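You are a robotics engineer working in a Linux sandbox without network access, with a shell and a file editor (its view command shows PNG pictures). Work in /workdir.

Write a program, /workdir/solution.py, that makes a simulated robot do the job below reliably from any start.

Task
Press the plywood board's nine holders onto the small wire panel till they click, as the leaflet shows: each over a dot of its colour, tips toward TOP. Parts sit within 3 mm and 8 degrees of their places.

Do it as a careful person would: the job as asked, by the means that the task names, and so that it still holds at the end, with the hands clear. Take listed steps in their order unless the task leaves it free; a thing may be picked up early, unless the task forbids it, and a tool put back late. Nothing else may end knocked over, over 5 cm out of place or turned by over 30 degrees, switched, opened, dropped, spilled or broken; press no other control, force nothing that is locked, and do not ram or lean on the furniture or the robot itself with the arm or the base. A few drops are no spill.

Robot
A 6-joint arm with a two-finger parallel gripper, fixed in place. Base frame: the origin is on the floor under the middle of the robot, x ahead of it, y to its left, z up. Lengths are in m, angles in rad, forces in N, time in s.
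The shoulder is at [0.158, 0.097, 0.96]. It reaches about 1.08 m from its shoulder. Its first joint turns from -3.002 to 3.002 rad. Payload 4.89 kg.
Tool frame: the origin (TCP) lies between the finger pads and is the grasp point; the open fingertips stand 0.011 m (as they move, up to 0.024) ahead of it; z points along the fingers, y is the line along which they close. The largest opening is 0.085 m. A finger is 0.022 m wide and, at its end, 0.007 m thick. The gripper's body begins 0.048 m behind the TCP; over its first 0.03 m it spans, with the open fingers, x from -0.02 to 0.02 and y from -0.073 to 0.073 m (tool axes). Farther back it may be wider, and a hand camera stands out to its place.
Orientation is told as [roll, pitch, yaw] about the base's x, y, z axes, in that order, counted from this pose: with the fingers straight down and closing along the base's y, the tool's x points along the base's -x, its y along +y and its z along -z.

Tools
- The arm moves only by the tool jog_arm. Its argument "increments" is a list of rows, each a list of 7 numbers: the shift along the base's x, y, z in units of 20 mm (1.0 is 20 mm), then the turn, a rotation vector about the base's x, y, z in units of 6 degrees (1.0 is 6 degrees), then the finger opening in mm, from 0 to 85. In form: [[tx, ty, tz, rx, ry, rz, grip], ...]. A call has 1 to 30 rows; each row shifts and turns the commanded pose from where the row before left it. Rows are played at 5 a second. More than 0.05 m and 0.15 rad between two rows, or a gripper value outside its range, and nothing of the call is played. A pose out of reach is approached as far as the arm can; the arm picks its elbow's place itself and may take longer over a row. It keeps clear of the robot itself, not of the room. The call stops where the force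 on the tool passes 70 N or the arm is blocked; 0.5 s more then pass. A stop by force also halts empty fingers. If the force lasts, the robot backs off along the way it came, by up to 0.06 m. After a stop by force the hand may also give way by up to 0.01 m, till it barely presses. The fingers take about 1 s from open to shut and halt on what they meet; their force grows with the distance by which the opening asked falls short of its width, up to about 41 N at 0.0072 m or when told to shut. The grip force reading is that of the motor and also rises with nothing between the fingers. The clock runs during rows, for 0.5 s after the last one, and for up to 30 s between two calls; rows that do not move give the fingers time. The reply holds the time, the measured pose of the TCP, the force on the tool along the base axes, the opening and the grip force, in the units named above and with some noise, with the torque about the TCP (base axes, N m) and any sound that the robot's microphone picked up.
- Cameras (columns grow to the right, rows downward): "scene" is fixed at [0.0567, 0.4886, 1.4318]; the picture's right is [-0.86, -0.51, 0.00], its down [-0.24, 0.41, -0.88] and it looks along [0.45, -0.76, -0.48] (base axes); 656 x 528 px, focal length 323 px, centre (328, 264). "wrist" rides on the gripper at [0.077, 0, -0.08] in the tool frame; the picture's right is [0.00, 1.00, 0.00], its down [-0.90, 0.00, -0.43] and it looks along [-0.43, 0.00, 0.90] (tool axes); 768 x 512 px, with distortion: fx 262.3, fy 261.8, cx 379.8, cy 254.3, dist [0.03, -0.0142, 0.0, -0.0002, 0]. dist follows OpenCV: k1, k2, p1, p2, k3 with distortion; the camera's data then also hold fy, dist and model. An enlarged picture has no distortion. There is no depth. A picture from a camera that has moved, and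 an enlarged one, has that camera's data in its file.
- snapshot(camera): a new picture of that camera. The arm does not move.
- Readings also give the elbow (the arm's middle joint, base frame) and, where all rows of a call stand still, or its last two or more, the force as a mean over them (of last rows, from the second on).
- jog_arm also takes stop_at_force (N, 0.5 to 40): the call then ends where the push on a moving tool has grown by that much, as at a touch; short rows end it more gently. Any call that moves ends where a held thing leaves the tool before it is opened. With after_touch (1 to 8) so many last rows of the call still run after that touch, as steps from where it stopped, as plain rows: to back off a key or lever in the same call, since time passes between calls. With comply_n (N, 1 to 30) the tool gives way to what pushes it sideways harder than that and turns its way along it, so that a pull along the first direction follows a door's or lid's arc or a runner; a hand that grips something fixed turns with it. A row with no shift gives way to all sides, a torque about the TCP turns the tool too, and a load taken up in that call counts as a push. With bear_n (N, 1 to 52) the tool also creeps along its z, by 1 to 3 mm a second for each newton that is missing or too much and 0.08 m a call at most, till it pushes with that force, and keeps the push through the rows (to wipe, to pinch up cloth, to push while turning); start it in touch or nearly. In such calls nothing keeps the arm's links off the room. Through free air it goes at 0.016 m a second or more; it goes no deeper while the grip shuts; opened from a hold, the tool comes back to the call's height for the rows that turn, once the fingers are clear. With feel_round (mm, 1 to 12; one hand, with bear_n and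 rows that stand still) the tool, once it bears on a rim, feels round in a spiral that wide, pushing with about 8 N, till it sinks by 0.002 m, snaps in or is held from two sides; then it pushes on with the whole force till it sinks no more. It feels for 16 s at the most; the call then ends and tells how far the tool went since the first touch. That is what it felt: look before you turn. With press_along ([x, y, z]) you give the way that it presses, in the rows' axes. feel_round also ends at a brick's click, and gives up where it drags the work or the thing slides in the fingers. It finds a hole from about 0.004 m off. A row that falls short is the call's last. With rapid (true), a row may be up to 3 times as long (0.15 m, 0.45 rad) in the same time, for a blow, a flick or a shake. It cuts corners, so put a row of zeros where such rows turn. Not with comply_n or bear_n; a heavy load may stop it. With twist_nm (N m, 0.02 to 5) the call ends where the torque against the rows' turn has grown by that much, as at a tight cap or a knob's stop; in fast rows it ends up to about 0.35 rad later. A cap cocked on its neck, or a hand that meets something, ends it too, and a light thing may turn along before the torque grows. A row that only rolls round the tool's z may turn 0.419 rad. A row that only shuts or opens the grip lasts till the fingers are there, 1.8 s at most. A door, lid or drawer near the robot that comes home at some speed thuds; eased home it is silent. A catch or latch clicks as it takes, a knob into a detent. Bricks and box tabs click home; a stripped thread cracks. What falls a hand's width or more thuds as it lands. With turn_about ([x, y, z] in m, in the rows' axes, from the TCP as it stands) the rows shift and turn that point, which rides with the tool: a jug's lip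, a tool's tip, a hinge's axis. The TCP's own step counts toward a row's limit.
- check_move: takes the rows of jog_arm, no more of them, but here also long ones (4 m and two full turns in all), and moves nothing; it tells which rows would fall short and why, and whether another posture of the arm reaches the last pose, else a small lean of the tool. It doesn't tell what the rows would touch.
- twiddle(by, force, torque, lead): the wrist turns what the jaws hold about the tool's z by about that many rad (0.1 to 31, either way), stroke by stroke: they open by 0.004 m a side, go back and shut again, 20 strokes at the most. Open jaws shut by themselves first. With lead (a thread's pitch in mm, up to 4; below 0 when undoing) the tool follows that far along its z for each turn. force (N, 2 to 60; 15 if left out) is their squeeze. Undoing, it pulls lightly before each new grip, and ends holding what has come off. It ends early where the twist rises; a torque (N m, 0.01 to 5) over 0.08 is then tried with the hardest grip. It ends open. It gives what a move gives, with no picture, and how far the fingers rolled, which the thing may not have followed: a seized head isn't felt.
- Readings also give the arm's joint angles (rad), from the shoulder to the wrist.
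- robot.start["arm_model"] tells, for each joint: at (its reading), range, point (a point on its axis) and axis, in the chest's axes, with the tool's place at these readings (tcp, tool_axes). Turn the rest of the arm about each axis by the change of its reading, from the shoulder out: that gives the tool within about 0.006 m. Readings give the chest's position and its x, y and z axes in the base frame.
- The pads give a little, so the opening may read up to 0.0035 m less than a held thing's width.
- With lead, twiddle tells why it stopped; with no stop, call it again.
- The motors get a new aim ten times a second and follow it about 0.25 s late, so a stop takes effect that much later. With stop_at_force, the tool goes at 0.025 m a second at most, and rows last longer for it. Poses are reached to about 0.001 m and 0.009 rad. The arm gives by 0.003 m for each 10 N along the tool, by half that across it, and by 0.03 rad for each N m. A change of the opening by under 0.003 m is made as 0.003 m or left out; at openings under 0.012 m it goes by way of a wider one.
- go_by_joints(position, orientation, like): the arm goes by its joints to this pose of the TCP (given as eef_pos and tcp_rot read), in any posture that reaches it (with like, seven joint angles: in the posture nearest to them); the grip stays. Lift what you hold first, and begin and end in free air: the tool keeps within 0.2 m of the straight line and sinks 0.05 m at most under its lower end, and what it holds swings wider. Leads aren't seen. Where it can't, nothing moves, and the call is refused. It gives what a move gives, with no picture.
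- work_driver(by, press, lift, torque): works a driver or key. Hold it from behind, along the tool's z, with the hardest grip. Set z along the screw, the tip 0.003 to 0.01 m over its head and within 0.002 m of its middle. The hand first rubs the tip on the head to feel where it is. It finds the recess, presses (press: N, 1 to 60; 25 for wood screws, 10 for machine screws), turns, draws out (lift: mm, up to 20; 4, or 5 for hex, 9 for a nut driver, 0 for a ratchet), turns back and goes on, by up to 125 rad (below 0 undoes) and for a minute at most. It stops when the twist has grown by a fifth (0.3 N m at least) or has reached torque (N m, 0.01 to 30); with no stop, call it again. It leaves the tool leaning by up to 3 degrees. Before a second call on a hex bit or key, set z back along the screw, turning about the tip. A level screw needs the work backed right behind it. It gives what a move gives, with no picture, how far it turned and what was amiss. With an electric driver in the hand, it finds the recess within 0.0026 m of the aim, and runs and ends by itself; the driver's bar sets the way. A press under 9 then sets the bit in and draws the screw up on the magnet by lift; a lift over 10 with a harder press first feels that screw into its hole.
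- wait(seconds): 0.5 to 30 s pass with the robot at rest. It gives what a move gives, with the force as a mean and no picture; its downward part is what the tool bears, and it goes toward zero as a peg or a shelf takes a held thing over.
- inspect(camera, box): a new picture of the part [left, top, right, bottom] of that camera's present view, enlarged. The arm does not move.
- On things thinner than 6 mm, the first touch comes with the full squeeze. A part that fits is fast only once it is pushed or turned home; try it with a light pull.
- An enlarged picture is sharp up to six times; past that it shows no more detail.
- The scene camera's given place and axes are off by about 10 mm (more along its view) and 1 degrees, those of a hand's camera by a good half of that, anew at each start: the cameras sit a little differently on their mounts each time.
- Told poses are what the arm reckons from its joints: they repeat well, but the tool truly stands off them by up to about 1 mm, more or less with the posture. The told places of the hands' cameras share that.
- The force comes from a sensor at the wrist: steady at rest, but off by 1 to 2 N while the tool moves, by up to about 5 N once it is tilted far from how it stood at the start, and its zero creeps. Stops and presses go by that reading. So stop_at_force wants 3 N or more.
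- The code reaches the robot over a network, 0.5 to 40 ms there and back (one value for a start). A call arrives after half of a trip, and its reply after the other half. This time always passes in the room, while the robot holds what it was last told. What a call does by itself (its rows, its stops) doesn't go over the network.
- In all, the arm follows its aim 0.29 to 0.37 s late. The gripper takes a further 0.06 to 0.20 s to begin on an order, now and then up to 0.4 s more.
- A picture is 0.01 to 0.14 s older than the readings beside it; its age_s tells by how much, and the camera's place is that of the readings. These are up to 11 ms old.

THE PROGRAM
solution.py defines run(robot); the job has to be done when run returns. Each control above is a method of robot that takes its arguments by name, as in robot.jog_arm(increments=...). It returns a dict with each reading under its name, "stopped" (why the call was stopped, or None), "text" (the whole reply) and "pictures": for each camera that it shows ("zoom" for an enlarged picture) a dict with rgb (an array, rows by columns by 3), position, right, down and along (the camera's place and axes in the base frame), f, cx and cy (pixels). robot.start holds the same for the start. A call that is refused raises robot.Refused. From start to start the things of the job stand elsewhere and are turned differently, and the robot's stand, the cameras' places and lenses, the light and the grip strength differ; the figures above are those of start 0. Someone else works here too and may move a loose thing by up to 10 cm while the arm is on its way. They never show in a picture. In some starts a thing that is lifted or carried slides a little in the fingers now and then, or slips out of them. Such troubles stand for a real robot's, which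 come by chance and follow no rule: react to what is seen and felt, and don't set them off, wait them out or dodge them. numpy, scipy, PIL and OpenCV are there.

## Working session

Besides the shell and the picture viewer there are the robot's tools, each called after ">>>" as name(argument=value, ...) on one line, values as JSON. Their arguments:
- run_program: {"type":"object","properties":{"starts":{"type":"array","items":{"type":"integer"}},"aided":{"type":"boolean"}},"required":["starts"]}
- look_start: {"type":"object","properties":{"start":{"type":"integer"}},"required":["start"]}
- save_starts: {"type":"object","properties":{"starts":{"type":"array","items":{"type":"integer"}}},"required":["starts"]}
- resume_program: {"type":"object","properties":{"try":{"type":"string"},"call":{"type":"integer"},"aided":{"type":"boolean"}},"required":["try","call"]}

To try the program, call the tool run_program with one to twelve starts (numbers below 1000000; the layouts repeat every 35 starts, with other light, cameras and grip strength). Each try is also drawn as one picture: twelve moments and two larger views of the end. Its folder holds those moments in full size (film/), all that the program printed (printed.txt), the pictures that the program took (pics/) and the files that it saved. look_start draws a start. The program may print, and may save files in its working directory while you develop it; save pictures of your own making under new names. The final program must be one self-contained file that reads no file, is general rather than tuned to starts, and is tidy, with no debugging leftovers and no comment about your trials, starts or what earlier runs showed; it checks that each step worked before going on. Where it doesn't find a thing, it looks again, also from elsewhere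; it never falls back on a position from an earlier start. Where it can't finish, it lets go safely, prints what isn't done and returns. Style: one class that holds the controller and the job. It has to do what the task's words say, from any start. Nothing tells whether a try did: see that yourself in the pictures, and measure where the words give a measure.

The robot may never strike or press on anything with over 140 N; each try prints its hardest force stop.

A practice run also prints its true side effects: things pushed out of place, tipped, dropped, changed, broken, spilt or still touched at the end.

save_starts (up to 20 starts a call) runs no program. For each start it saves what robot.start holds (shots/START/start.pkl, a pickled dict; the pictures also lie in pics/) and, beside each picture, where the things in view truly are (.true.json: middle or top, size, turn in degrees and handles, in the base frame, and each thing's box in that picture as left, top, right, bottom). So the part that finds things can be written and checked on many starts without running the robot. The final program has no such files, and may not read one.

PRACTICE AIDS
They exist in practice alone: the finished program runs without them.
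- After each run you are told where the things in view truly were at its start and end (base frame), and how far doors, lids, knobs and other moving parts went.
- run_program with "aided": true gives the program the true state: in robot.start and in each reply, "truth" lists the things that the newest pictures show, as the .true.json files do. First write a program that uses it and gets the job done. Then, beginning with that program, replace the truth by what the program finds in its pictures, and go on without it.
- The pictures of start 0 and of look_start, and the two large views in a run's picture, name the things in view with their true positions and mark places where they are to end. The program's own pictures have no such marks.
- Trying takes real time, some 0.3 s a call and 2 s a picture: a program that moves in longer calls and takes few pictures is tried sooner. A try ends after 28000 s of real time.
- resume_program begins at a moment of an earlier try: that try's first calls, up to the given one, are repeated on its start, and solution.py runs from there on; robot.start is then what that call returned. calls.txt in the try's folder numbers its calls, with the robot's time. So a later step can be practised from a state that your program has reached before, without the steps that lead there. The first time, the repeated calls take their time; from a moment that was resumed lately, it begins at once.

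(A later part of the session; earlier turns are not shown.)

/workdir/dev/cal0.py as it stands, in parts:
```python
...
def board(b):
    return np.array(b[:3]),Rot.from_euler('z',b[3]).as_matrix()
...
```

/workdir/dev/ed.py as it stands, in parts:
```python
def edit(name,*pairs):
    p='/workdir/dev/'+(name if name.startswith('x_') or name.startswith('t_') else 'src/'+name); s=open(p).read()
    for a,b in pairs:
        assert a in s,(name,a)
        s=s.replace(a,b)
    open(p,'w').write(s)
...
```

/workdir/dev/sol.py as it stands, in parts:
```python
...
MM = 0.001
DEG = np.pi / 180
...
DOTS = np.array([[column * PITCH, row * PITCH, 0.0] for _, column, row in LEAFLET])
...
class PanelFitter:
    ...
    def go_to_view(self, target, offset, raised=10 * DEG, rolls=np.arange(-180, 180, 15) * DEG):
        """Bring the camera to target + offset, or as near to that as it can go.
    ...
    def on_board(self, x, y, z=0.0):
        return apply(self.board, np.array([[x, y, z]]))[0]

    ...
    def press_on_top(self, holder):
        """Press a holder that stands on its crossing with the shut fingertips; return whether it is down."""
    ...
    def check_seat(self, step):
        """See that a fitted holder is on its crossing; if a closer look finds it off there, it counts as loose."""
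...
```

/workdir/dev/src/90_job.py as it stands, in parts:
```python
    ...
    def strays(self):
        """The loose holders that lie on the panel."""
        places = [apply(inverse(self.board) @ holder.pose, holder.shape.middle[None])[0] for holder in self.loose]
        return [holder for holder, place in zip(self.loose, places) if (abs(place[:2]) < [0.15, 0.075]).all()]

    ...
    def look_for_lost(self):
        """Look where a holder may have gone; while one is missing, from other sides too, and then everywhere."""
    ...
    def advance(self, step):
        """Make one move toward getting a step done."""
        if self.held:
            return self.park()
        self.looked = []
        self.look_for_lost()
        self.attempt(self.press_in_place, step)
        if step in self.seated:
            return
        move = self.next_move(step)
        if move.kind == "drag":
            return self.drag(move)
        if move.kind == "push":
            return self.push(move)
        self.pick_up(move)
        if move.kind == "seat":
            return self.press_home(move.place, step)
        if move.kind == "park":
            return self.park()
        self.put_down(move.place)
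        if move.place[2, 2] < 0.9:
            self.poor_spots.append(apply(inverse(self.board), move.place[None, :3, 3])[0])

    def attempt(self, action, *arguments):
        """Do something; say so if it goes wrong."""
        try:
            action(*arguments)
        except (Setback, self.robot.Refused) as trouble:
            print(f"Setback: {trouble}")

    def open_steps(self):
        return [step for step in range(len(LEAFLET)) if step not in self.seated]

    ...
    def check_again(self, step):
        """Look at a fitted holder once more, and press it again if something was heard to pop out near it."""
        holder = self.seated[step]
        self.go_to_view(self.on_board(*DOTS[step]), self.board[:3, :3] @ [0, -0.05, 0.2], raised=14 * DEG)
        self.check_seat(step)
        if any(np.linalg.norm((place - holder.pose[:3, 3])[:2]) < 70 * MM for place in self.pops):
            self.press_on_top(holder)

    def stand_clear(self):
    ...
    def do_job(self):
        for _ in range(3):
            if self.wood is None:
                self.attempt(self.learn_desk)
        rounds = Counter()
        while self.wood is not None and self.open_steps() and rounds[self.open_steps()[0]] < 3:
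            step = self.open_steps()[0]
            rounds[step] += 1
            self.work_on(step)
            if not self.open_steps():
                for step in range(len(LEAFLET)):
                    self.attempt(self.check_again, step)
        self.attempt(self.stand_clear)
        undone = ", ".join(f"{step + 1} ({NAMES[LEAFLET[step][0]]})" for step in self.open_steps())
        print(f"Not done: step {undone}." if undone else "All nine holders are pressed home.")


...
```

```bash
cd /workdir; sed -n 222,330p runs/020_start6/log.txt | cut -c1-200
```

```text
   sight#42 free x1 sup 0.90 d [-0.1  0.3 -0. ] [-0.1 -0.  -0.1] gap 23.6 
   feel short 0.6 [ 0.   0.6 -0.1] F [-0.8 -0.2  0.6] 
DROP blue [-73.   0.  54.]
   STOP call 597 it left the tool (test) gap 0.0 [-0.8 -0.1  0.5]
!! Setback: the pen loop slipped out of the fingers
STEP 5 call 598
  look#28 call 604 [-72.   0.  10.] 3 views: blue[-72   0  21] el88 az179 s1.24
     true: calipe[-109   36   15] t0 | pliers[-36  36  25] t0 | pen lo[-73   0  21] t0
!! TOP PRESS
   feel short 3.9 [-0.1 -0.1  3.9] F [-1.3 -0.5  1. ] stop
   load 55.0 F [-2.6  1.4 24.7] at [ 0.8 -0.2 59.9] True gap 0.0
   load 2.0 F [ 0.6 -0.2  3. ] at [ 0.8 -0.2 60.3] True gap 0.0
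   wires 0.92 [ 0.5 -0.3 -0. ]
   sight#43 free x1 sup 0.87 d [-0.3  0.  -0.1] [-0.1 -0.2 -0.3] gap 0.0 
STEP 6 call 623
  look#29 call 629 [-228.   73.    8.] 3 views: blue[-228   74    9] el0 az-12 s1.78
     true: pen lo[-228   74    9] t90
 t1285 call 629 lay blue[-228   74    9] el0 az-12 s1.78 c4.28 m0.46 axz w33 o42 lean 0>0 at[-244   59]
   sight#44 free x1 sup 0.91 d [-0.4  0.1 -0.2] [ 0.  -0.4  0.2] gap 42.0 
   feel short 0.1 [-0.   0.1  0. ] F [-1.  -0.8  0.7] 
   sight#45 held x1 sup 0.94 d [0.1 0.3 0.1] [ 0.2 -0.2 -0. ] gap 33.2 
   feel short 3.6 [ 0.6 -0.4  3.5] F [-0.8 -0.6  0.7] stop
STEP 6 call 646
  look#30 call 652 [-240.   45.    8.] 3 views: white[-280   -2    9] el0 az139 s1.71 | blue[-240   45    8] el0 az-73 s1.79
     true: pen lo[-240   45    9] t90
 t1329 call 652 stand blue[-240   45    8] el0 az-73 s1.79 c3.04 m0.29 axx w19 o28 lean 34>54 at[-220   24]
   sight#46 free x1 sup 0.93 d [-0.4  0.2 -0.1] [-0.1  0.6  0.2] gap 28.4 
   feel short 1.5 [ 0.2  1.4 -0.5] F [-1.4 -1.1  1.2] 
   sight#47 held x1 sup 0.29 d [-0.  -0.4 -7.1] [ 0.  -0.3 -0. ] gap 12.0 SLID
!! Setback: the pen loop can't be made out between the fingers
STEP 6 call 662
!! PARK
   STOP call 663 stopped in row 1: the held thing left the tool; the commanded pose is now the measured one gap 0.0 [-0.2  0.9 -1.3]
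!! the pen loop slipped out of the fingers
STEP 6 call 664
  look#31 call 670 [-218.   23.   10.] 3 views: white[-280   -2    9] el0 az139 s1.71 | blue[-218   31   16] el89 az165 s1.82
     true: pen lo[-217   32   17] t0
 t1364 call 670 SEAT blue[-218   31   16] el89 az165 s1.82 c-1.09 m1.00 axy w14 o23 lean 0>0 tip16.5
   sight#48 free x1 sup 0.91 d [-0.1  0.3  0. ] [-0.1  0.3  0.2] gap 22.8 
   feel short 0.4 [0.3 0.3 0.1] F [-1.1 -1.   0.2] 
DROP blue [-62.  15.  84.]
   STOP call 680 it left the tool (test) gap 0.0 [-1.3  0.1 -0.1]
!! Setback: the pen loop slipped out of the fingers
STEP 6 call 681
  look#32 call 687 [-63.  15.  10.] 3 views: blue[-66  20  15] el31 az-166 s1.74
     true: calipe[-109   36   15] t0 | pliers[-36  36  25] t0 | pen lo[-73   0  20] t0 | pen lo[-66  20  16] t59
    plan NONE blue[-66  20  15] el31 az-166 s1.74
    plan NONE blue[-76  26  15] el31 az-166 s1.74
    plan NONE blue[-54  17  15] el31 az-166 s1.74
    plan NONE blue[-78  23  15] el31 az-166 s1.74
 t1394 call 687 DRAG blue[-66  20  15] el31 az-166 s1.74 way [-10.   6.   0.] c14.00 lean 0
   feel short 4.2 [-0.   0.2  4.2] F [-1.2 -0.6  1.3] stop
STEP 6 call 693
  look#33 call 699 [-71.  23.  15.] 3 views: blue[-65  20  15] el31 az-166 s1.67
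     true: calipe[-109   36   15] t0 | pliers[-36  36  25] t0 | pen lo[-73   0  20] t0 | pen lo[-65  20  16] t59
    plan NONE blue[-65  20  15] el31 az-166 s1.67
    plan NONE blue[-56  29  15] el31 az-166 s1.67
    plan NONE blue[-76  17  15] el31 az-166 s1.67
 t1426 call 699 DRAG blue[-65  20  15] el31 az-166 s1.67 way [8. 8. 0.] c14.00 lean 0
   feel short 4.0 [0.4 0.9 3.9] F [-1.1 -0.4  0.9] stop
STEP 6 call 705
PANEL at [ 1.1  0.3 10.2] -90.0 0 [0.876, 0.882] call 707
  look#34 call 711 [-60.  24.  15.] 3 views: blue[-64  21  15] el31 az-168 s1.71
     true: calipe[-109   37   15] t0 | pliers[-36  37  25] t0 | pen lo[-72   0  20] t0 | pen lo[-64  21  16] t58
    plan NONE blue[-64  21  15] el31 az-168 s1.71
    plan NONE blue[-74  15  15] el31 az-168 s1.71
 t1457 call 711 DRAG blue[-64  21  15] el31 az-168 s1.71 way [-10.  -6.   0.] c14.00 lean 0
   feel short 3.9 [-0.2  0.   3.9] F [-1.6 -0.5  0.6] stop
STEP 6 call 717
PANEL at [ 0.1  0.3 10.2] -90.0 0 [0.876, 0.882] call 719
  look#35 call 723 [-69.  18.  15.] 3 views: blue[-64  21  15] el31 az-167 s1.73
     true: calipe[-109   37   15] t0 | pliers[-36  37  25] t0 | pen lo[-73   0  20] t0 | pen lo[-64  21  16] t58
    plan NONE blue[-64  21  15] el31 az-167 s1.73
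 t1488 call 723 DRAG blue[-64  21  15] el31 az-167 s1.73 way [-0. 12.  0.] c8.33 lean 0
   feel short 4.1 [-0.8  0.6  4. ] F [-1.3 -0.6  1. ] stop
STEP 6 call 729
  look#36 call 735 [-64.  27.  15.] 3 views: blue[-64  21  15] el30 az-167 s1.74
     true: calipe[-109   37   15] t0 | pliers[-36  37  25] t0 | pen lo[-73   0  20] t0 | pen lo[-64  21  16] t60
    plan NONE blue[-64  21  15] el30 az-167 s1.74
    plan NONE blue[-52  21  15] el30 az-167 s1.74
 t1524 call 735 DRAG blue[-64  21  15] el30 az-167 s1.74 way [12.  0.  0.] c14.00 lean 0
   feel short 4.0 [ 0.2 -0.3  4. ] F [-0.9 -0.1  1.1] stop
STEP 6 call 741
PANEL at [ 1.1  0.3 10.2] -90.0 0 [0.876, 0.882] call 743
  look#37 call 747 [-58.  21.  15.] 3 views: blue[-63  20  15] el31 az-168 s1.68
     true: calipe[-109   37   15] t0 | pliers[-36  37  25] t0 | pen lo[-72   0  20] t0 | pen lo[-64  21  16] t59
    plan NONE blue[-63  20  15] el31 az-168 s1.68
 t1554 call 747 DRAG blue[-63  20  15] el31 az-168 s1.68 way [-10.   6.   0.] c10.51 lean 0
   feel short 3.9 [0.4 0.5 3.8] F [-1.3 -0.5  0.8] stop
STEP 6 call 753
PANEL at [ 0.1  0.3 10.2] -90.0 0 [0.876, 0.882] call 755
  look#38 call 759 [-68.  24.  15.] 3 views: blue[-64  20  15] el31 az-170 s1.69
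     true: calipe[-109   37   15] t0 | pliers[-36  37  25] t0 | pen lo[-73   0  20] t0 | pen lo[-64  20  16] t59
    plan NONE blue[-64  20  15] el31 az-170 s1.69
!! Setback: there is no way to grip the pen loop
STEP 6 call 759
    plan NONE blue[-64  20  15] el31 az-170 s1.69
  look#39 call 765 [-64.  20.  15.] 3 views: blue[-64  20  15] el31 az-170 s1.74
     true: calipe[-109   37   15] t0 | pliers[-36  37  25] t0 | pen lo[-73   0  20] t0 | pen lo[-64  20  16] t59
    plan NONE blue[-64  20  15] el31 az-170 s1.74
 t1606 call 765 DRAG blue[-64  20  15] el31 az-170 s1.74 way [8. 8. 0.] c8.81 lean 0
   feel short 3.7 [ 0.2 -0.1  3.7] F [-1.3 -0.5  0.9] stop
STEP 6 call 771
  look#40 call 777 [-60.  24.  15.] 3 views: blue[-62  22  15] el30 az-171 s1.69
     true: calipe[-109   37   15] t0 | pliers[-36  37  25] t0 | pen lo[-73   0  20] t0 | pen lo[-63  22  15] t59
    plan NONE blue[-62  22  15] el30 az-171 s1.69
    plan NONE blue[-56  16  15] el30 az-171 s1.69
    plan NONE blue[-74  19  15] el30 az-171 s1.69
 t1645 call 777 DRAG blue[-62  22  15] el30 az-171 s1.69 way [ 6. -6.  0.] c14.00 lean 0
```

```bash
cd /workdir; grep -n "true:.*pen lo" runs/020_start6/log.txt | cut -c1-200 | awk 'NR>8' | awk '{k=$0; sub(/^[0-9]+:/,"",k); if(k!=p) print; p=k}' | head -40; echo; grep -n "true:\|HEARD\|PANEL\|PUSH" runs/021_start6/log.txt | cut -c1-200 | head -30; ls runs/021_start6 | head -50
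```

```text
285:     true: calipe[-109   37   15] t0 | pliers[-36  37  25] t0 | pen lo[-72   0  20] t0 | pen lo[-64  21  16] t58
293:     true: calipe[-109   37   15] t0 | pliers[-36  37  25] t0 | pen lo[-73   0  20] t0 | pen lo[-64  21  16] t58
299:     true: calipe[-109   37   15] t0 | pliers[-36  37  25] t0 | pen lo[-73   0  20] t0 | pen lo[-64  21  16] t60
307:     true: calipe[-109   37   15] t0 | pliers[-36  37  25] t0 | pen lo[-72   0  20] t0 | pen lo[-64  21  16] t59
314:     true: calipe[-109   37   15] t0 | pliers[-36  37  25] t0 | pen lo[-73   0  20] t0 | pen lo[-64  20  16] t59
326:     true: calipe[-109   37   15] t0 | pliers[-36  37  25] t0 | pen lo[-73   0  20] t0 | pen lo[-63  22  15] t59
341:     true: calipe[-109   37   15] t0 | pliers[-36  37  25] t0 | pen lo[-73   0  20] t0 | pen lo[-64  20  15] t59
355:     true: calipe[-109   36   15] t0 | pliers[-36  36  25] t0 | pen lo[-73  -3  19] t17 | pen lo[-65  20  15] t59
363:     true: calipe[-109   36   15] t0 | pliers[-36  36  25] t0 | pen lo[-72  -3  19] t17 | pen lo[-65  20  16] t59
370:     true: calipe[-109   37   15] t0 | pliers[-36  36  25] t0 | pen lo[-73  -3  19] t17 | pen lo[-65  21  16] t58
376:     true: calipe[-109   37   15] t0 | pliers[-36  37  25] t0 | pen lo[-73  -2  19] t17 | pen lo[-65  22  16] t59
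382:     true: calipe[-109   37   15] t0 | pliers[-36  37  25] t0 | pen lo[-73  -2  19] t17 | pen lo[-64  20  15] t59
390:     true: calipe[-109   37   15] t0 | pliers[-36  37  25] t0 | pen lo[-73  -2  19] t17 | pen lo[-64  21  15] t59
399:     true: calipe[-109   37   15] t0 | pliers[-36  37  25] t0 | pen lo[-73  -2  19] t17 | pen lo[-63  20  15] t59
407:     true: calipe[-109   37   15] t0 | pliers[-36  37  25] t0 | pen lo[-72  -2  19] t17 | pen lo[-63  21  15] t59
415:     true: calipe[-109   37   15] t0 | pliers[-36  37  25] t0 | pen lo[-72  -2  19] t17 | pen lo[-64  20  15] t59
435:     true: calipe[-109   37   15] t0 | pliers[-36  37  25] t0 | pen lo[-73  -2  19] t17 | pen lo[-64  20  15] t59
444:     true: calipe[-109   37   15] t0 | pliers[-36  37  25] t0 | pen lo[-72  -2  19] t17 | pen lo[-62  20  15] t60
456:     true: calipe[-109   37   15] t0 | pliers[-36  37  25] t0 | pen lo[-72  -2  19] t17 | pen lo[-59  19  14] t65
526:     true: calipe[-109   37   15] t0 | pliers[-36  37  25] t0 | pen lo[-73  -2  19] t17 | pen lo[-57  18  13] t72
546:     true: calipe[-109   37   15] t0 | pliers[-36  37  25] t0 | pen lo[-73  -2  19] t17 | pen lo[-55  19  10] t88
554:     true: pliers[-36  37  25] t0 | pen lo[-72  -2  19] t17 | pen lo[-48  19  10] t87
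564:     true: pliers[-36  37  26] t0 | pen lo[-72  -2  19] t17 | pen lo[-44  18  10] t88
574:     true: pliers[-37  36  26] t0 | pen lo[-73  -3  19] t17 | pen lo[-46  18  10] t87
582:     true: pliers[-36  36  26] t0 | pen lo[-73  -3  19] t17 | pen lo[-45  16  10] t88
609:     true: pliers[-36  36  26] t0 | pen lo[-73  -3  19] t17 | pen lo[-46  15  10] t87
637:     true: pliers[-36  37  26] t0 | pen lo[-72  -2  19] t17 | pen lo[-44  18  10] t88
652:     true: pliers[-37  37  26] t0 | pen lo[-73  -3  19] t17 | pen lo[-46  18  10] t87
659:     true: pliers[-36  36  26] t0 | pen lo[-73  -3  19] t17 | pen lo[-46  15  10] t87

2:PANEL {'name': 'small wire panel', 'centre': [0.801, -0.02, 0.879], 'size': [0.298, 0.152, 0.006], 'yaw': -90.0, 'tilt': 0, 'foot_top_z': [0.876, 0.882]}
3:PANEL at [ 0.1  0.3 10.2] -90.0 0 [0.876, 0.882] call 4
5:     true: calipe[-109   36   15] t0 | pliers[-36  36  25] t0 | pen lo[-73   0  20] t0 | pen lo[-66  20  16] t59
7: t1405 call 8 PUSH blue[-66  20  15] el31 az-166 s1.74 way [ 13. -22.   5.] c3.80 lean 0
9:   HEARD pop
12:     true: calipe[-109   36   15] t0 | pliers[-36  36  25] t0 | pen lo[-71  -5  20] t28 | pen lo[-64  15  18] t62
14: t1437 call 20 PUSH blue[-63  15  18] el28 az-159 s1.69 way [24. -6.  5.] c3.11 lean 0
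18:     true: pliers[-36  36  25] t0 | pen lo[-72  -3  19] t17 | pen lo[-54  14  20] t43
31:     true: 
33:     true: pen lo[-211  -15   17] t0
42:PANEL at [ 1.1  0.3 10.2] -90.0 0 [0.876, 0.882] call 88
calls.txt
d000.jpg
d000.pkl
d001.jpg
d001.pkl
d002.jpg
d002.pkl
d003.jpg
d003.pkl
d004.jpg
d004.pkl
film
film.png
k000.jpg
k000.pkl
k001.jpg
k001.pkl
k002.jpg
k002.pkl
k003.jpg
k003.pkl
k004.jpg
k004.pkl
log.txt
pics
printed.txt
solution.py
```

```bash
cd /workdir; sed -n 341,356p runs/020_start6/log.txt | cut -c1-200; grep -c "HEARD" runs/020_start6/log.txt; cat runs/021_start6/log.txt | cut -c1-180 | head -70; cat runs/021_start6/printed.txt
```

```text
     true: calipe[-109   37   15] t0 | pliers[-36  37  25] t0 | pen lo[-73   0  20] t0 | pen lo[-64  20  15] t59
    plan NONE blue[-64  20  15] el30 az-177 s1.70
!! Setback: there is no way to grip the pen loop
STEP 6 call 801
    plan NONE blue[-64  20  15] el30 az-177 s1.70
  look#43 call 807 [-64.  20.  15.] 3 views: blue[-64  20  15] el30 az-177 s1.75
     true: calipe[-109   37   15] t0 | pliers[-36  37  25] t0 | pen lo[-73   0  20] t0 | pen lo[-64  20  15] t59
    plan NONE blue[-64  20  15] el30 az-177 s1.75
    plan NONE blue[-75  17  15] el30 az-177 s1.75
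 t1729 call 807 DRAG blue[-64  20  15] el30 az-177 s1.75 way [-12.  -3.   0.] c14.00 lean 0
   feel short 4.0 [-0.3 -0.5  4. ] F [-1.5 -0.4  1. ] stop
   HEARD pop
STEP 6 call 813
  look#44 call 819 [-70.  18.  15.] 3 views: blue[-65  19  15] el30 az179 s1.73
     true: calipe[-109   36   15] t0 | pliers[-36  36  25] t0 | pen lo[-73  -3  19] t17 | pen lo[-65  20  15] t59
    plan NONE blue[-65  19  15] el30 az179 s1.73
1
STEP 6 call 2
PANEL {'name': 'small wire panel', 'centre': [0.801, -0.02, 0.879], 'size': [0.298, 0.152, 0.006], 'yaw': -90.0, 'tilt': 0, 'foot_top_z': [0.876, 0.882]}
PANEL at [ 0.1  0.3 10.2] -90.0 0 [0.876, 0.882] call 4
  look#0 call 8 [-63.  15.  10.] 3 views: blue[-66  20  15] el31 az-166 s1.74
     true: calipe[-109   36   15] t0 | pliers[-36  36  25] t0 | pen lo[-73   0  20] t0 | pen lo[-66  20  16] t59
    plan NONE blue[-66  20  15] el31 az-166 s1.74
 t1405 call 8 PUSH blue[-66  20  15] el31 az-166 s1.74 way [ 13. -22.   5.] c3.80 lean 0
   feel short 1.0 [-0.6 -0.5 -0.6] F [-1.  -0.5  0.1] 
   HEARD pop
STEP 6 call 14
  look#1 call 20 [-60.   9.  18.] 3 views: blue[-63  15  18] el28 az-159 s1.69
     true: calipe[-109   36   15] t0 | pliers[-36  36  25] t0 | pen lo[-71  -5  20] t28 | pen lo[-64  15  18] t62
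    plan NONE blue[-63  15  18] el28 az-159 s1.69
 t1437 call 20 PUSH blue[-63  15  18] el28 az-159 s1.69 way [24. -6.  5.] c3.11 lean 0
   feel short 0.8 [ 0.5  0.4 -0.4] F [-1.6 -0.1  0.5] 
STEP 6 call 26
  look#2 call 32 [-51.  12.  20.] 3 views: blue[-54  14  19] el47 az-144 s1.73
     true: pliers[-36  36  25] t0 | pen lo[-72  -3  19] t17 | pen lo[-54  14  20] t43
    plan NONE white[ 13 -54 -15] el48 az-179 s1.02
 t1475 call 32 stand blue[-54  14  19] el47 az-144 s1.73 c2.69 m0.25 axx w19 o28 lean 28>20 at[-210  -16]
   sight#0 free x1 sup 0.91 d [-0.3  0.2 -0.1] [0.2 0.1 0.2] gap 28.0 
   feel short 1.3 [-1.2  0.2  0.3] F [-0.2 -0.1 -0.1] 
   WAY [-2.  1.  7.] [-9. 18. -9.]
   wires 0.87 [ 0.7 -0.3 -0.1]
   wires 0.82 [ 0.7 -0.1 -0.2]
   sight#1 held x1 sup 0.90 d [-0.   0.1 -0. ] [ 0.9 -0.1 -0.3] gap 19.6 
   feel short 3.6 [0.1 0.3 3.6] F [-2.   0.7  0.2] stop
STEP 6 call 52
    plan NONE white[ 13 -54 -15] el48 az-179 s1.02
  look#3 call 58 [ 13. -54. -15.] 3 views: 
     true: 
  look#4 call 64 [-210.  -16.   16.] 3 views: white[-280   -2    9] el0 az139 s1.50 | blue[-210  -15   16] el89 az138 s1.81
     true: pen lo[-211  -15   17] t0
 t1553 call 64 SEAT blue[-210  -15   16] el89 az138 s1.81 c-1.09 m1.00 axy w14 o23 lean 0>0 tip16.5
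   sight#2 free x1 sup 0.96 d [-0.4  0.3 -0.2] [-0.   0.7 -0.1] gap 23.6 
   feel short 1.3 [-0.3  1.3  0. ] F [-1.  -0.3  0.5] 
   sight#3 held x1 sup 0.96 d [ 0.5 -0.1  0.3] [ 0.  -0.7 -0. ] gap 14.0 
   wires 0.87 [ 1.  -0.1 -0.3]
   feel short 7.7 [-0.2  0.5  7.7] F [-0.6 -0.6  1. ] stop
   load 55.0 F [-2.4  1.4 14.2] at [ 0.1 -0.   4.2] True gap 14.0
   load 2.0 F [-0.2  0.1  3. ] at [ 0.1 -0.   4.2] True gap 14.0
PANEL at [ 1.1  0.3 10.2] -90.0 0 [0.876, 0.882] call 88
   wires 0.87 [ 1.2  0.3 -0.1]
   sight#4 free x1 sup 0.91 d [-0.2  0.  -0.1] [-0.2 -0.3  0.1] gap 23.2 
seated 6 real 254 calls 88 rss 433 bluK bluK bluu W bluS
```

```bash
cd /workdir; cat runs/022_start9/log.txt | grep -v "plan NONE\|feel short\|wires \|sight#" | cut -c1-170 | head -60; cat /tmp/x.py; cat dev/x_resume.py
```

```text
STEP 9 call 2
PANEL {'name': 'small wire panel', 'centre': [0.851, 0.03, 0.879], 'size': [0.298, 0.152, 0.006], 'yaw': -90.0, 'tilt': 0, 'foot_top_z': [0.876, 0.882]}
PANEL at [-0.2 -0.2 10.2] -90.0 0 [0.876, 0.882] call 4
  look#0 call 8 [-76. -22.  16.] 3 views: white[-76 -23  16] el19 az0 s1.62
     true: pen lo[-73   0  20] t0 | short [-77 -22  17] t71 | short [-110  -37   19] t0
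 t2203 call 8 DRAG white[-76 -23  16] el19 az0 s1.62 way [  6. -10.   0.] c7.69 lean 0
STEP 9 call 14
  look#1 call 20 [-74. -28.  16.] 3 views: white[-77 -20  13] el20 az0 s1.57
     true: pen lo[-73   0  20] t0 | short [-78 -20  13] t70 | short [-110  -37   19] t0
 t2234 call 20 PUSH white[-77 -20  13] el20 az0 s1.57 way [-24.   6.   5.] c4.19 lean 0
STEP 9 call 26
  look#2 call 32 [-89. -17.  16.] 3 views: white[-86 -19  12] el12 az-1 s1.50
     true: calipe[-110   36   15] t0 | pen lo[-73   0  20] t0 | short [-86 -18  12] t78 | short [-110  -37   19] t0
 t2270 call 32 DRAG white[-86 -19  12] el12 az-1 s1.50 way [12.  3.  0.] c9.82 lean 0
STEP 9 call 38
  look#3 call 44 [-80. -17.  12.] 3 views: white[-87 -18  11] el11 az0 s1.42
     true: pen lo[-73   0  20] t0 | short [-88 -18  12] t79 | short [-109  -36   19] t0
 t2295 call 44 PUSH white[-87 -18  11] el11 az0 s1.42 way [ 18. -18.   5.] c2.06 lean 0
STEP 9 call 50
  look#4 call 56 [-78. -27.  14.] 3 views: white[-85 -20  11] el11 az-2 s1.54
     true: pen lo[-73   0  20] t0 | short [-86 -20  12] t78 | short [-109  -37   19] t0
 t2326 call 56 PUSH white[-85 -20  11] el11 az-2 s1.54 way [-18.  18.   5.] c3.61 lean 0
STEP 9 call 62
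PANEL at [-0.2  0.8 10.2] -90.0 0 [0.876, 0.882] call 64
  look#5 call 68 [-94. -11.  14.] 3 views: white[-91 -14  11] el9 az-15 s1.33
     true: calipe[-109   37   15] t0 | pen lo[-73   1  20] t0 | short [-91 -14  12] t81 | short [-109  -36   19] t0
 t2356 call 68 DRAG white[-91 -14  11] el9 az-15 s1.33 way [-10.   6.   0.] c9.53 lean 0
STEP 9 call 74
  look#6 call 80 [-96. -11.  11.] 3 views: white[-91 -14  11] el10 az-16 s1.42
     true: calipe[-109   37   15] t0 | pen lo[-73   1  20] t0 | short [-91 -14  12] t79 | short [-109  -36   19] t0
 t2386 call 80 PUSH white[-91 -14  11] el10 az-16 s1.42 way [  0. -20.   4.] c4.61 lean 0
STEP 9 call 86
  look#7 call 92 [-91. -24.  13.] 3 views: white[-91 -18  11] el10 az-15 s1.53
     true: pen lo[-73   1  20] t0 | short [-91 -18  12] t79 | short [-109  -36   19] t0
 t2410 call 92 PUSH white[-91 -18  11] el10 az-15 s1.53 way [25. -0.  5.] c5.15 lean 0
STEP 9 call 98
  look#8 call 104 [-78. -18.  14.] 3 views: white[-91 -18  10] el10 az-15 s1.50
     true: pen lo[-73   1  20] t0 | short [-91 -18  12] t79 | short [-109  -36   19] t0
!! Setback: there is no way to grip the short clip hook
STEP 9 call 104
  look#9 call 110 [-91. -18.  10.] 3 views: white[-91 -18  11] el10 az-15 s1.52
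     true: calipe[-109   37   15] t0 | pen lo[-73   1  20] t0 | short [-91 -18  12] t79 | short [-109  -36   19] t0
 t2457 call 110 DRAG white[-91 -18  11] el10 az-15 s1.52 way [-3. 12.  0.] c14.00 lean 0
STEP 9 call 116
  look#10 call 122 [-92. -12.  11.] 3 views: white[-91 -18  11] el10 az-15 s1.48
     true: calipe[-109   37   15] t0 | pen lo[-73   1  20] t0 | short [-91 -18  12] t79 | short [-109  -36   19] t0
 t2491 call 122 PUSH white[-91 -18  11] el10 az-15 s1.48 way [ 18. -18.   5.] c3.12 lean 0
STEP 9 call 128
PANEL at [-0.2 -0.2 10.2] -90.0 0 [0.876, 0.882] call 130
  look#11 call 134 [-82. -27.  14.] 3 views: white[-89 -19  11] el10 az-15 s1.51
     true: pen lo[-73   0  20] t0 | short [-90 -18  12] t79 | short [-109  -36   19] t0
 t2520 call 134 PUSH white[-89 -19  11] el10 az-15 s1.51 way [-24.   6.   5.] c3.00 lean 0
def _run(robot):
    f,D=_restore(robot,*_which(robot,[('020_start6',32),('020_start9',48),('020_start0',24)])); DBG.watch=False; DBG.f=f
    f.unsure.append(D['place']); step=f.open_steps()[0]
    for _ in range(12):
        if (f.unsure or f.strays() or f.held) and step not in f.seated: f.attempt(f.advance,step)
def _restore(robot,run,k):
    D=pickle.load(open(f'/workdir/runs/{run}/k{k:03d}.pkl','rb')); H=lambda c,p: Record(colour=c,shape=holder_shape(c),pose=p,score=1.5,support=.9)
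    global arm_measures
    arm_measures=lambda start: Record(**D['arm'])
    r=robot.snapshot(camera='wrist'); s=robot.wait(seconds=0.5); robot.start={**s,'pictures':r['pictures']}
    f=PanelFitter(robot); v=D['views'][0]; f.mount_error=inverse(f.mount)@inverse(v['tool'])@v['pose']; f.opening=f.gap
    f.board,f.wood=D['board'],D['wood']; f.seated={k:H(*v) for k,v in D['seated'].items()}; f.loose=[H(*v) for v in D['loose']]
    f.clutter=pickle.load(open(f'/workdir/runs/{run}/clutter.pkl','rb')); f.relief=f.terrain(); DBG.step=len(f.seated)
    return f,D
def _which(robot,cases):
    for run,k in cases:
        D=pickle.load(open(f'/workdir/runs/{run}/k{k:03d}.pkl','rb'))
        if np.linalg.norm(D['pose'][:3,3]-robot.start['eef_pos'])<.003: return run,k
```

```bash
cd /workdir; cat dev/ed.py
python3 - <<'E'
import sys; sys.path.insert(0,'dev')
from ed import *
edit('90_job',
('''        self.look_for_lost()
        self.attempt(self.press_in_place, step)
        if step in self.seated:
            return
''','''        self.look_for_lost()
        if self.pops and not self.strays():
            return self.mend_pops()
        self.attempt(self.press_in_place, step)
        if step in self.seated:
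            return
'''),
('''        """Look at a fitted holder once more, and press it again if something was heard to pop out near it."""
        holder = self.seated[step]
        self.go_to_view(self.on_board(*DOTS[step]), self.board[:3, :3] @ [0, -0.05, 0.2], raised=14 * DEG)
        self.check_seat(step)
        if any(np.linalg.norm((place - holder.pose[:3, 3])[:2]) < 70 * MM for place in self.pops):
            self.press_on_top(holder)
''','''        """Look at a fitted holder once more."""
        self.go_to_view(self.on_board(*DOTS[step]), self.board[:3, :3] @ [0, -0.05, 0.2], raised=14 * DEG)
        self.check_seat(step)

    def mend_pops(self):
        """Press home again the fitted holders near which something was heard to pop out."""
        pops, self.pops = np.reshape(self.pops, (-1, 3)), []
        for step, holder in sorted(self.seated.items()):
            if (np.linalg.norm((pops - holder.pose[:3, 3])[:, :2], axis=1) < 70 * MM).any():
                self.attempt(self.press_on_top, holder)
                self.attempt(self.check_again, step)
'''),
('''            if not self.open_steps():
                for step''','''            if not self.open_steps():
                self.mend_pops()
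            if not self.open_steps():
                for step'''))
E
sed -n 115,165p dev/src/90_job.py
```

```text
def edit(name,*pairs):
    p='/workdir/dev/'+(name if name.startswith('x_') or name.startswith('t_') else 'src/'+name); s=open(p).read()
    for a,b in pairs:
        assert a in s,(name,a)
        s=s.replace(a,b)
    open(p,'w').write(s)
def between(name,a,b,new):
    p='/workdir/dev/src/'+name; s=open(p).read(); i=s.index(a); j=s.index(b,i) if b else len(s)
    open(p,'w').write(s[:i]+new+s[j:])
            print(f"Setback: {trouble}")

    def open_steps(self):
        return [step for step in range(len(LEAFLET)) if step not in self.seated]

    def work_on(self, step):
        """Make moves toward a step for as long as it is the leaflet's first open one, within reason."""
        self.poor_spots, self.poor_grips, self.poor_ways = [], [], []
        for _ in range(20):
            if self.open_steps()[:1] == [step] and self.vain_searches < 5:
                self.attempt(self.advance, step)

    def check_again(self, step):
        """Look at a fitted holder once more, and press it again if something was heard to pop out near it."""
        holder = self.seated[step]
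        self.go_to_view(self.on_board(*DOTS[step]), self.board[:3, :3] @ [0, -0.05, 0.2], raised=14 * DEG)
        self.check_seat(step)
        if any(np.linalg.norm((place - holder.pose[:3, 3])[:2]) < 70 * MM for place in self.pops):
            self.press_on_top(holder)

    def stand_clear(self):
        """End with nothing in the hand and the hand above everything."""
        if self.held:
            self.attempt(self.park)
        if self.held:
            self.feel_to(np.r_[self.pose[:2, 3], self.board[2, 3]], 3.0)
            self.let_go()
        if self.board is not None:
            self.slide(max(self.board[2, 3] + 0.15 - self.pose[2, 3], 0.0) * UP)

    def do_job(self):
        for _ in range(3):
            if self.wood is None:
                self.attempt(self.learn_desk)
        rounds = Counter()
        while self.wood is not None and self.open_steps() and rounds[self.open_steps()[0]] < 3:
            step = self.open_steps()[0]
            rounds[step] += 1
            self.work_on(step)
            if not self.open_steps():
                for step in range(len(LEAFLET)):
                    self.attempt(self.check_again, step)
        self.attempt(self.stand_clear)
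        undone = ", ".join(f"{step + 1} ({NAMES[LEAFLET[step][0]]})" for step in self.open_steps())
        print(f"Not done: step {undone}." if undone else "All nine holders are pressed home.")


def run(robot):
    PanelFitter(robot).do_job()Traceback (most recent call last):
  File "<stdin>", line 3, in <module>
  File "/workdir/dev/ed.py", line 2, in edit
    p='/workdir/dev/'+(name if name.startswith('x_') or name.startswith('t_') else 'src/'+name); s=open(p).read()
                                                                                                   ~~~~^^^
FileNotFoundError: [Errno 2] No such file or directory: '/workdir/dev/src/90_job'
```

```bash
cd /workdir; python3 - <<'E'
import sys; sys.path.insert(0,'dev')
from ed import *
edit('90_job.py',
('''        self.look_for_lost()
        self.attempt(self.press_in_place, step)
        if step in self.seated:
            return
''','''        self.look_for_lost()
        if self.pops and not self.strays():
            return self.mend_pops()
        self.attempt(self.press_in_place, step)
        if step in self.seated:
            return
'''),
('''        """Look at a fitted holder once more, and press it again if something was heard to pop out near it."""
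        holder = self.seated[step]
        self.go_to_view(self.on_board(*DOTS[step]), self.board[:3, :3] @ [0, -0.05, 0.2], raised=14 * DEG)
        self.check_seat(step)
        if any(np.linalg.norm((place - holder.pose[:3, 3])[:2]) < 70 * MM for place in self.pops):
            self.press_on_top(holder)
''','''        """Look at a fitted holder once more."""
        self.go_to_view(self.on_board(*DOTS[step]), self.board[:3, :3] @ [0, -0.05, 0.2], raised=14 * DEG)
        self.check_seat(step)

    def mend_pops(self):
        """Press home again the fitted holders near which something was heard to pop out."""
        pops, self.pops = np.reshape(self.pops, (-1, 3)), []
        for step, holder in sorted(self.seated.items()):
            if (np.linalg.norm((pops - holder.pose[:3, 3])[:, :2], axis=1) < 70 * MM).any():
                self.attempt(self.press_on_top, holder)
                self.attempt(self.check_again, step)
'''),
('''            if not self.open_steps():
                for step''','''            if not self.open_steps():
                self.mend_pops()
            if not self.open_steps():
                for step'''))
E
cat dev/src/40_pictures.py dev/src/50_seeing.py | head -330
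```

```text
# ---------------------------------------------------------------- pictures

def project(view, points):
    """Pixels (column, row) and depths of points."""
    local = (points - view.pose[:3, 3]) @ view.pose[:3, :3]
    depth = np.maximum(local[..., 2:], 1e-3)
    return local[..., :2] / depth * view.focal + view.centre, depth[..., 0]


def rays(view, pixels):
    """Directions through pixels, scaled to a depth of one."""
    flat = (pixels - view.centre) / view.focal
    return np.concatenate([flat, np.ones_like(flat[..., :1])], -1) @ view.pose[:3, :3].T


def within(view, pixels, margin=0):
    return ((pixels >= margin) & (pixels <= np.array(view.rgb.shape[1::-1]) - 1 - margin)).all(-1)


def sample(image, pixels):
    """The image's values at pixels of any arrangement, interpolated."""
    flat = pixels.reshape(-1, 2).astype(np.float32)
    table = np.resize(flat, (len(flat) // 1024 + 1, 1024, 2))
    values = cv2.remap(image, table, None, cv2.INTER_LINEAR, borderMode=cv2.BORDER_REPLICATE)
    return values.reshape(-1, *image.shape[2:])[:len(flat)].reshape(pixels.shape[:-1] + image.shape[2:])


def blurred(image, sigma):
    return cv2.GaussianBlur(image.astype(np.float32), (0, 0), sigma)


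def find_panel(view):
    """The board's pose from the leaflet's pattern of coloured dots, or None."""
    red, green, blue = np.moveaxis(np.log(blurred(view.rgb, 0.7) + 15), -1, 0)
    masks = {"green": green - np.maximum(red, blue) > 0.13,
             "blue": (blue - red > 0.35) & (blue - green > 0.1),
             "orange": (red - green > 0.27) & (red - blue > 0.75)}
    brightness = blurred(green, 1.0)
    names = [step[0] for step in LEAFLET]
    over_dot = DOTS[:, None] + grid(*[np.array([-8, -4, 4, 8]) * MM] * 2, [0.0])
    beside_dot = DOTS[:, None] + grid([-PITCH / 2, PITCH / 2], [-PITCH / 2, PITCH / 2], [0.0])
    best, found = 4.5, None
    for colour in ("blue", "green"):
        first, second = DOTS[[name == colour for name in names]]
        spots = []
        for sigma in (1.5, 3.5):
            _, _, stats, middles = cv2.connectedComponentsWithStats(np.uint8(blurred(masks[colour], sigma) > 0.25))
            spots += list(middles[1:][np.argsort(-stats[1:, cv2.CC_STAT_AREA])[:15]])
        ways = [way / -way[2] for way in rays(view, np.reshape(spots, (-1, 2))) if way[2] < -0.2]
        for a, b in ((a, b) for a in ways for b in ways):
            height = np.linalg.norm(second - first) / (np.linalg.norm(b - a) + 1e-9)
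            if not 0.1 < height < 0.75:
                continue
            board = frame(view.pose[:3, 3] + height * a) @ spin(np.arctan2(*(b - a)[1::-1])) @ frame(-first)
            pixels = project(view, apply(board, over_dot))[0]
            sheet = np.median(sample(brightness, project(view, apply(board, beside_dot))[0]), axis=1)
            lighter = np.median(sample(brightness, pixels), axis=1) - sheet
            score = 0.0
            for k in np.flatnonzero(within(view, pixels).all(1)):
                columns, rows = np.round(pixels[k]).astype(int).T
                if names[k] in masks:
                    score += min(1.0, 2.5 * masks[names[k]][rows, columns].mean())
                else:
                    score += 0.5 * (lighter[k] > 0.02 if names[k] == "white" else lighter[k] < -0.1)
            if score > best:
                best, found = score, board
    return found


def dot_centres(view, board):
    """The dots that the view shows near where the board's pose puts them: places and pixels."""
    angles = np.arange(72) * np.pi / 36
    spokes = np.stack([np.cos(angles), np.sin(angles), 0 * angles], -1)
    radii = np.arange(5, 19, 0.1) * MM
    shifts = grid(*[np.arange(-4, 4.1, 0.25) * MM] * 2, [0.0])
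    image, places, pixels = blurred(view.rgb, 0.6), [], []
    for place in DOTS:
        along = project(view, apply(board, place + spokes[:, None] * radii[:, None]))[0]
        if not within(view, along).all():
            continue
        colours = sample(image, along)
        contrast = unit(np.median(colours[:, :40], axis=(0, 1)) - np.median(colours[:, -10:], axis=(0, 1)))
        drop = -ndimage.gaussian_filter1d(colours @ contrast, 2.0, axis=1, order=1)
        rim = spokes * radii[40 + drop[:, 40:].argmax(1), None]
        miss = np.linalg.norm(rim - shifts[:, None], axis=-1) - DOT_RADIUS
        guess = shifts[np.exp(-(miss / (0.5 * MM)) ** 2).sum(1).argmax()]
        circle = least_squares(lambda c: (np.linalg.norm(rim[:, :2] - c[:2], axis=1) - c[2]) / MM,
                               [guess[0], guess[1], DOT_RADIUS], loss="cauchy", f_scale=0.15, x_scale=MM)
        on_rim = abs(circle.fun) < 0.3
        if on_rim.mean() > 0.4 and np.linalg.norm(spokes[on_rim].mean(0)) < 0.4:
            places.append(place)
            pixels.append(project(view, apply(board, place[None] + [*circle.x[:2], 0.0]))[0][0])
    return np.reshape(places, (-1, 3)), np.reshape(pixels, (-1, 2))


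def calibrate(sightings, board):
    """The camera's offset on its mount and the level board's pose, from (view, places, pixels)."""
    def poses(x):
        return frame(x[:3], turn(x[3:6])), shifted(board, x[6:9]) @ spin(x[9])

    def misses(x):
        offset, moved = poses(x)
        rows = [x[:3] / (16 * MM), x[3:6] / (1.3 * DEG)]
        for view, places, pixels in sightings:
            trial = Record(pose=view.told @ offset, focal=view.focal, centre=view.centre)
            rows.append((project(trial, apply(moved, places))[0] - pixels).ravel())
        return np.concatenate(rows)

    fit = least_squares(misses, np.zeros(10), loss="soft_l1", f_scale=0.4, x_scale=MM)
    return *poses(fit.x), np.median(abs(fit.fun[6:]))



# ---------------------------------------------------------------- finding the holders

def sections(boxes):
    """The corners of boxes, cut into lengths of at most 50 mm."""
    pieces = []
    for low, high in boxes:
        counts = np.ceil((high - low) / (50 * MM))
        pieces += [corners(low + np.array([k, k + 1]) * (high - low) / counts) for k in grid(*map(np.arange, counts))]
    return np.array(pieces)


RIM_PIECES, BRACKET_PIECES, BORDER_PIECES, WIRE_PIECES = map(sections, (WOOD[1:], BRACKETS, BORDER, WIRES))
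PLYWOOD_PIECES, SHEET_PIECES = sections(WOOD[:1]), sections([box(-149, 149, -76, 76, 0, 1)])
DOT_PIECES = DOTS[:, None] + DOT_RADIUS * turn(np.outer(np.arange(16) * np.pi / 8, UP))[:, 0]
FIXTURE_PLANES = np.array([face_planes(corners(b)) for b in WOOD + BRACKETS + BORDER])


def paint(view, pose, pieces, grow=0):
    """The pixels that convex pieces cover, and those up to `grow` pixels away."""
    mask = np.zeros(view.rgb.shape[:2], np.uint8)
    for piece in pieces:
        pixels, depth = project(view, apply(pose, piece))
        if depth.min() > 5 * MM:
            cv2.fillConvexPoly(mask, cv2.convexHull(np.int32(pixels * 16)), 1, shift=4)
    return cv2.dilate(mask, np.ones((2 * round(grow) + 1,) * 2, np.uint8)) > 0


def tints(rgb):
    """For each pixel its lightness, its red over green and its green over blue, as logarithms."""
    red, green, blue = np.moveaxis(np.log(blurred(rgb, 0.8) + 12), -1, 0)
    return np.stack([(red + green + blue) / 3, red - green, green - blue], -1)


def wood_tint(views, board):
    """The tint of the plywood beside the panel."""
    places = apply(board, grid(np.r_[-0.29:-0.16:0.008, 0.165:0.29:0.008], np.r_[-0.085:0.09:0.008], [0.0]))
    seen = [(view, project(view, places)[0]) for view in views]
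    return np.median(np.vstack([sample(tints(view.rgb), pixels[within(view, pixels)]) for view, pixels in seen]), axis=0)


def sort_pixels(view, board, wood):
    """Give the view masks of the wood, of each holder's colour and of the things whose places are known."""
    light, red, yellow = np.moveaxis(tints(view.rgb) - wood, -1, 0)
    fingers = [on_both_fingers(corners(b), view.gap).reshape(2, 8, 3) for b in FINGER_BOXES + LINK_BOXES]
    view.hand = paint(view, view.tool, [*np.vstack(fingers), *sections(BODY_BOXES[:1])], view.focal / 130)
    woody = (abs(red) < 0.2) & (yellow > -0.13) & (yellow < 0.45) & ~view.hand
    light -= np.median(light[woody]) if woody.mean() > 0.03 else 0.0
    grey = (red < 0.03) & (red > -0.3) & (yellow < -0.15) & (red + yellow > -0.75)
    view.colours = {"orange": (red + 0.12 * light > 0.18) & (yellow > 0.15), "green": (red < -0.35) & (yellow > 0.05),
                    "blue": (red < -0.35) & (yellow < -0.45), "white": grey & (light > -0.8)}
    coloured = view.colours["orange"] | view.colours["green"] | view.colours["blue"]
    view.colours["black"] = (grey & (light < -0.55)) | ((light < -1.55) & ~coloured)
    view.wood, view.shaded = woody & (light > -1.15), light < -0.4
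    view.tawny = red + 0.5 * yellow + 0.15 * light > 0.08
    view.scale = view.focal / (view.pose[2, 3] - board[2, 3]) * MM
    view.rim, view.plywood = paint(view, board, RIM_PIECES), paint(view, board, PLYWOOD_PIECES)
    view.brackets, view.sheet = paint(view, board, BRACKET_PIECES, view.scale), paint(view, board, SHEET_PIECES)
    view.border = view.brackets | paint(view, board, BORDER_PIECES, view.scale)
    view.wires = paint(view, board, WIRE_PIECES, 0.6 * view.scale)
    view.dots = {colour: paint(view, board, DOT_PIECES[[step[0] == colour for step in LEAFLET]], view.scale)
                 for colour in NAMES}
    view.tone = blurred(np.sqrt(view.rgb + 8.0), 1.0)
    paleness = light - 3.5 * (red + yellow)
    bare = view.sheet & grey & ~view.wires & ~view.border & ~view.hand & ~np.any(list(view.dots.values()), axis=0)
    paleness -= np.median(paleness[bare]) if bare.mean() > 0.02 else 1.0
    view.pale, view.dull = paleness > 0.22, (paleness < 0.1) & (paleness > -0.35)


def evidence(view, colour, known, off_board=False):
    """For each pixel: 1 if it shows a loose holder of this colour, -1 if there is none, else 0."""
    shown = view.colours[colour] & ~view.dots[colour]
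    empty = view.wood & ~(view.plywood if off_board else view.rim) & ~view.rim
    if colour == "orange":
        empty &= ~view.tawny
    if colour == "black":
        shown &= ~view.brackets & ~(view.border & view.colours["white"])
    if colour == "white":
        shown &= (view.pale | ~view.sheet) & ~view.wires & ~view.border
    empty |= view.sheet & view.colours["white"] & ~view.border & (view.dull & ~view.wires if colour == "white" else True)
    for other in ("orange", "green", "blue"):
        empty |= view.dots[other] & view.colours[other] & (other != colour)
    unclear = view.hand.copy()
    for holder in known:
        unclear |= paint(view, holder.pose, holder.shape.pieces, 0.3 * view.scale)
    mirrored = view.shaded & view.wood & (colour == "black")
    return np.select([unclear, shown, empty & mirrored, empty], [0, 1, -0.2, -1]).astype(np.float32)


def likely_places(views, maps, board, area):
    """Places in an area of the board's frame where the views agree on a patch of a holder's size."""
    cell = 2.5 * MM
    xs, ys = (np.arange(low, high, cell) for low, high in area.T)
    points = apply(board, grid(xs, ys, np.arange(-3, 28, 6) * MM))
    votes = []
    for view, marks in zip(views, maps):
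        pixels = project(view, points)[0]
        votes.append(sample(marks, pixels) * within(view, pixels))
    yes, no = np.maximum(votes, 0).sum(0), np.maximum(np.negative(votes), 0).sum(0)
    solid = ((yes > 1.5) & (no < 0.25 * yes)).reshape(len(xs), len(ys), -1)
    depth = np.minimum(solid.sum(2), 3) / 3
    patch = ndimage.uniform_filter(depth, 6) - ndimage.uniform_filter(depth, 22)
    peaks = np.argwhere((patch == ndimage.maximum_filter(patch, 9)) & (patch > 0.15))
    places = []
    for i, j in sorted(peaks, key=lambda peak: -patch[tuple(peak)]):
        near = solid[max(i - 2, 0):i + 3, max(j - 2, 0):j + 3].sum((0, 1)) + 1e-3
        place = np.array([xs[i], ys[j], np.average(np.arange(-3, 28, 6) * MM, weights=near)])
        if all(np.linalg.norm(place - other) > 12 * MM for other in places):
            places.append(place)
    return apply(board, np.reshape(places, (-1, 3)))


def leverage(view, points, pixels, normals, centre):
    """How far points move along normals in the picture when a body shifts and turns about its centre."""
    outward = dot(normals, pixels - view.centre)[..., None] / view.focal
    pull = np.concatenate([normals, -outward], -1) @ view.pose[:3, :3].T
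    return np.concatenate([pull, np.cross(points - centre, pull)], -1)


def nudged(pose, centre, step):
    """The pose(s) shifted by step[:3] and turned by step[3:6] about the centre."""
    return frame(centre + step[..., :3], turn(step[..., 3:6])) @ frame(-centre) @ pose


def middle_of(shape, pose):
    return pose[:3, :3] @ shape.middle + pose[:3, 3]


def apart(shape, first, second):
    """How far a holder's corners lie from each other in two poses, at most."""
    return abs(apply(first, shape.corners) - apply(second, shape.corners)).max()


def trial_poses(shape, place):
    """Poses all round a place: lying on any side, propped up, upright and upside down."""
    lying = Rotation.from_euler("zyz", grid(np.arange(0, 360, 45), [70, 90, 110], np.arange(0, 360, 40)), True)
    standing = Rotation.from_euler("zyz", grid([0], [0, 180], np.arange(0, 360, 30)), True)
    axes = np.concatenate([lying.as_matrix(), standing.as_matrix()])
    return np.concatenate([frame(place - axes @ anchor, axes) for anchor in (shape.weight_centre, 8 * MM * UP)])


def squeeze_in(shape, poses, views, maps, keep):
    """Move the poses till the holder lies within its colour in all views; return those that fit best."""
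    fields = []
    for marks in maps:
        barred, unshown = (cv2.distanceTransform(np.uint8(mask), cv2.DIST_L2, 5) for mask in (marks < -0.5, marks <= 0))
        distance = blurred(0.7 * np.minimum(barred, 200) + 0.3 * np.minimum(unshown, 200), 1.0)
        fields.append(np.dstack([distance, *np.gradient(distance)[::-1]]))
    for round_ in range(15):
        points, centre = apply(poses, shape.probes), apply(poses, shape.middle[None])
        curvature, slope, cost = np.diag([1, 1, 1, 2e-4, 2e-4, 2e-4]) * 0.5, 0.0, 0.0
        for view, field in zip(views, fields):
            pixels, depth = project(view, points)
            values = sample(field, pixels) * within(view, pixels)[..., None]
            miss = values[..., 0] * depth / view.focal
            rows = leverage(view, points, pixels, values[..., 1:], centre)
            weighted = np.swapaxes(rows / (1 + (miss[..., None] / (4 * MM)) ** 2), 1, 2)
            curvature, slope = curvature + weighted @ rows, slope + weighted @ miss[..., None]
            cost += np.minimum(miss, 3 * MM).mean(1)
        poses = nudged(poses, centre[:, 0], -1.3 * np.linalg.solve(curvature, slope)[..., 0])
        poses = poses[np.argsort(cost)[:max(keep, int(len(poses) * (1 if round_ < 3 else 0.8)))]]
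    return poses


def distinct(shape, poses, count):
    """The first few poses that differ from each other."""
    poses, chosen = np.array(poses), []
    while len(poses) and len(chosen) < count:
        chosen.append(poses[0])
        twins = apply(poses[0] @ spin(np.array([0, np.pi * shape.symmetric])), shape.probes)
        poses = poses[abs(apply(poses, shape.probes)[:, None] - twins).max((2, 3)).min(1) > 4 * MM]
    return chosen


def edge_search(view, points, directions, reach, offset):
    """Look across predicted edges: their pixels and normals, the way to the best edge near, and strengths."""
    pixels, depth = project(view, points)
    along = unit(project(view, points + 0.1 * MM * directions)[0] - pixels)
    normals = along[:, ::-1] * [1, -1]
    pixel_size = depth.mean() / view.focal
    count = int(2 * reach / pixel_size) + 2
    steps = np.arange(-count, count + 1) / 2
    line = (pixels + offset / pixel_size)[:, None] + normals[:, None] * steps[:, None]
    profile = sum(sample(view.tone, line + k * along[:, None]) for k in (-1.5, 0, 1.5)) / 3
    strength = 2 * np.linalg.norm(np.gradient(profile, axis=1), axis=2)
    peak = (strength[:, 1:-1] >= strength[:, :-2]) & (strength[:, 1:-1] >= strength[:, 2:])
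    merit = strength[:, 1:-1] * peak * np.exp(-(steps[1:-1] * pixel_size / reach) ** 2)
    best = merit.argmax(1)
    return pixels, normals, steps[1:-1][best] * pixel_size, merit[np.arange(len(best)), best]


def visible_edges(shape, pose, view, board, others):
    """Points on the holder's edges that the view can show, and the edges' directions."""
    eye = view.pose[:3, 3]
    own_eye = apply(inverse(pose), eye[None])[0]
    seen = ~blocked(shape.planes, shape.edges, own_eye) & (abs(shape.directions @ unit(own_eye)) < 0.95)
    points, directions = apply(pose, shape.edges[seen]), shape.directions[seen] @ pose[:3, :3].T
    pixels = project(view, points)[0]
    seen = within(view, pixels, 4) & (sample(np.uint8(view.hand), pixels) == 0)
    for planes, place in [(FIXTURE_PLANES, shifted(board, -MM * UP))] + [(o.shape.planes, o.pose) for o in others]:
        seen &= ~blocked(planes, apply(inverse(place), points), apply(inverse(place), eye[None])[0])
    return points[seen], directions[seen]


def snap_to_edges(shape, pose, views, board, others, reaches, stiffness=np.zeros((6, 6))):
    """Refine a pose on the edges in the views; also return the share of its edges that they show.

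    The stiffness ties the pose to where it began.  Of several views each may be a little off.
    """
    size = 6 + 2 * len(views)
    prior = np.diag(np.r_[np.zeros(6), np.full(size - 6, 3.0 if len(views) > 1 else 1e6)])
    prior[:6, :6] = stiffness
    damping = np.diag(np.r_[0.05, 0.05, 0.05, 1e-5, 1e-5, 1e-5, np.zeros(size - 6)])
    moved, support = np.zeros(size), 0.0
    for reach in reaches:
        centre, rows, misses, strengths = middle_of(shape, pose), [], [], []
        for k, view in enumerate(views):
```

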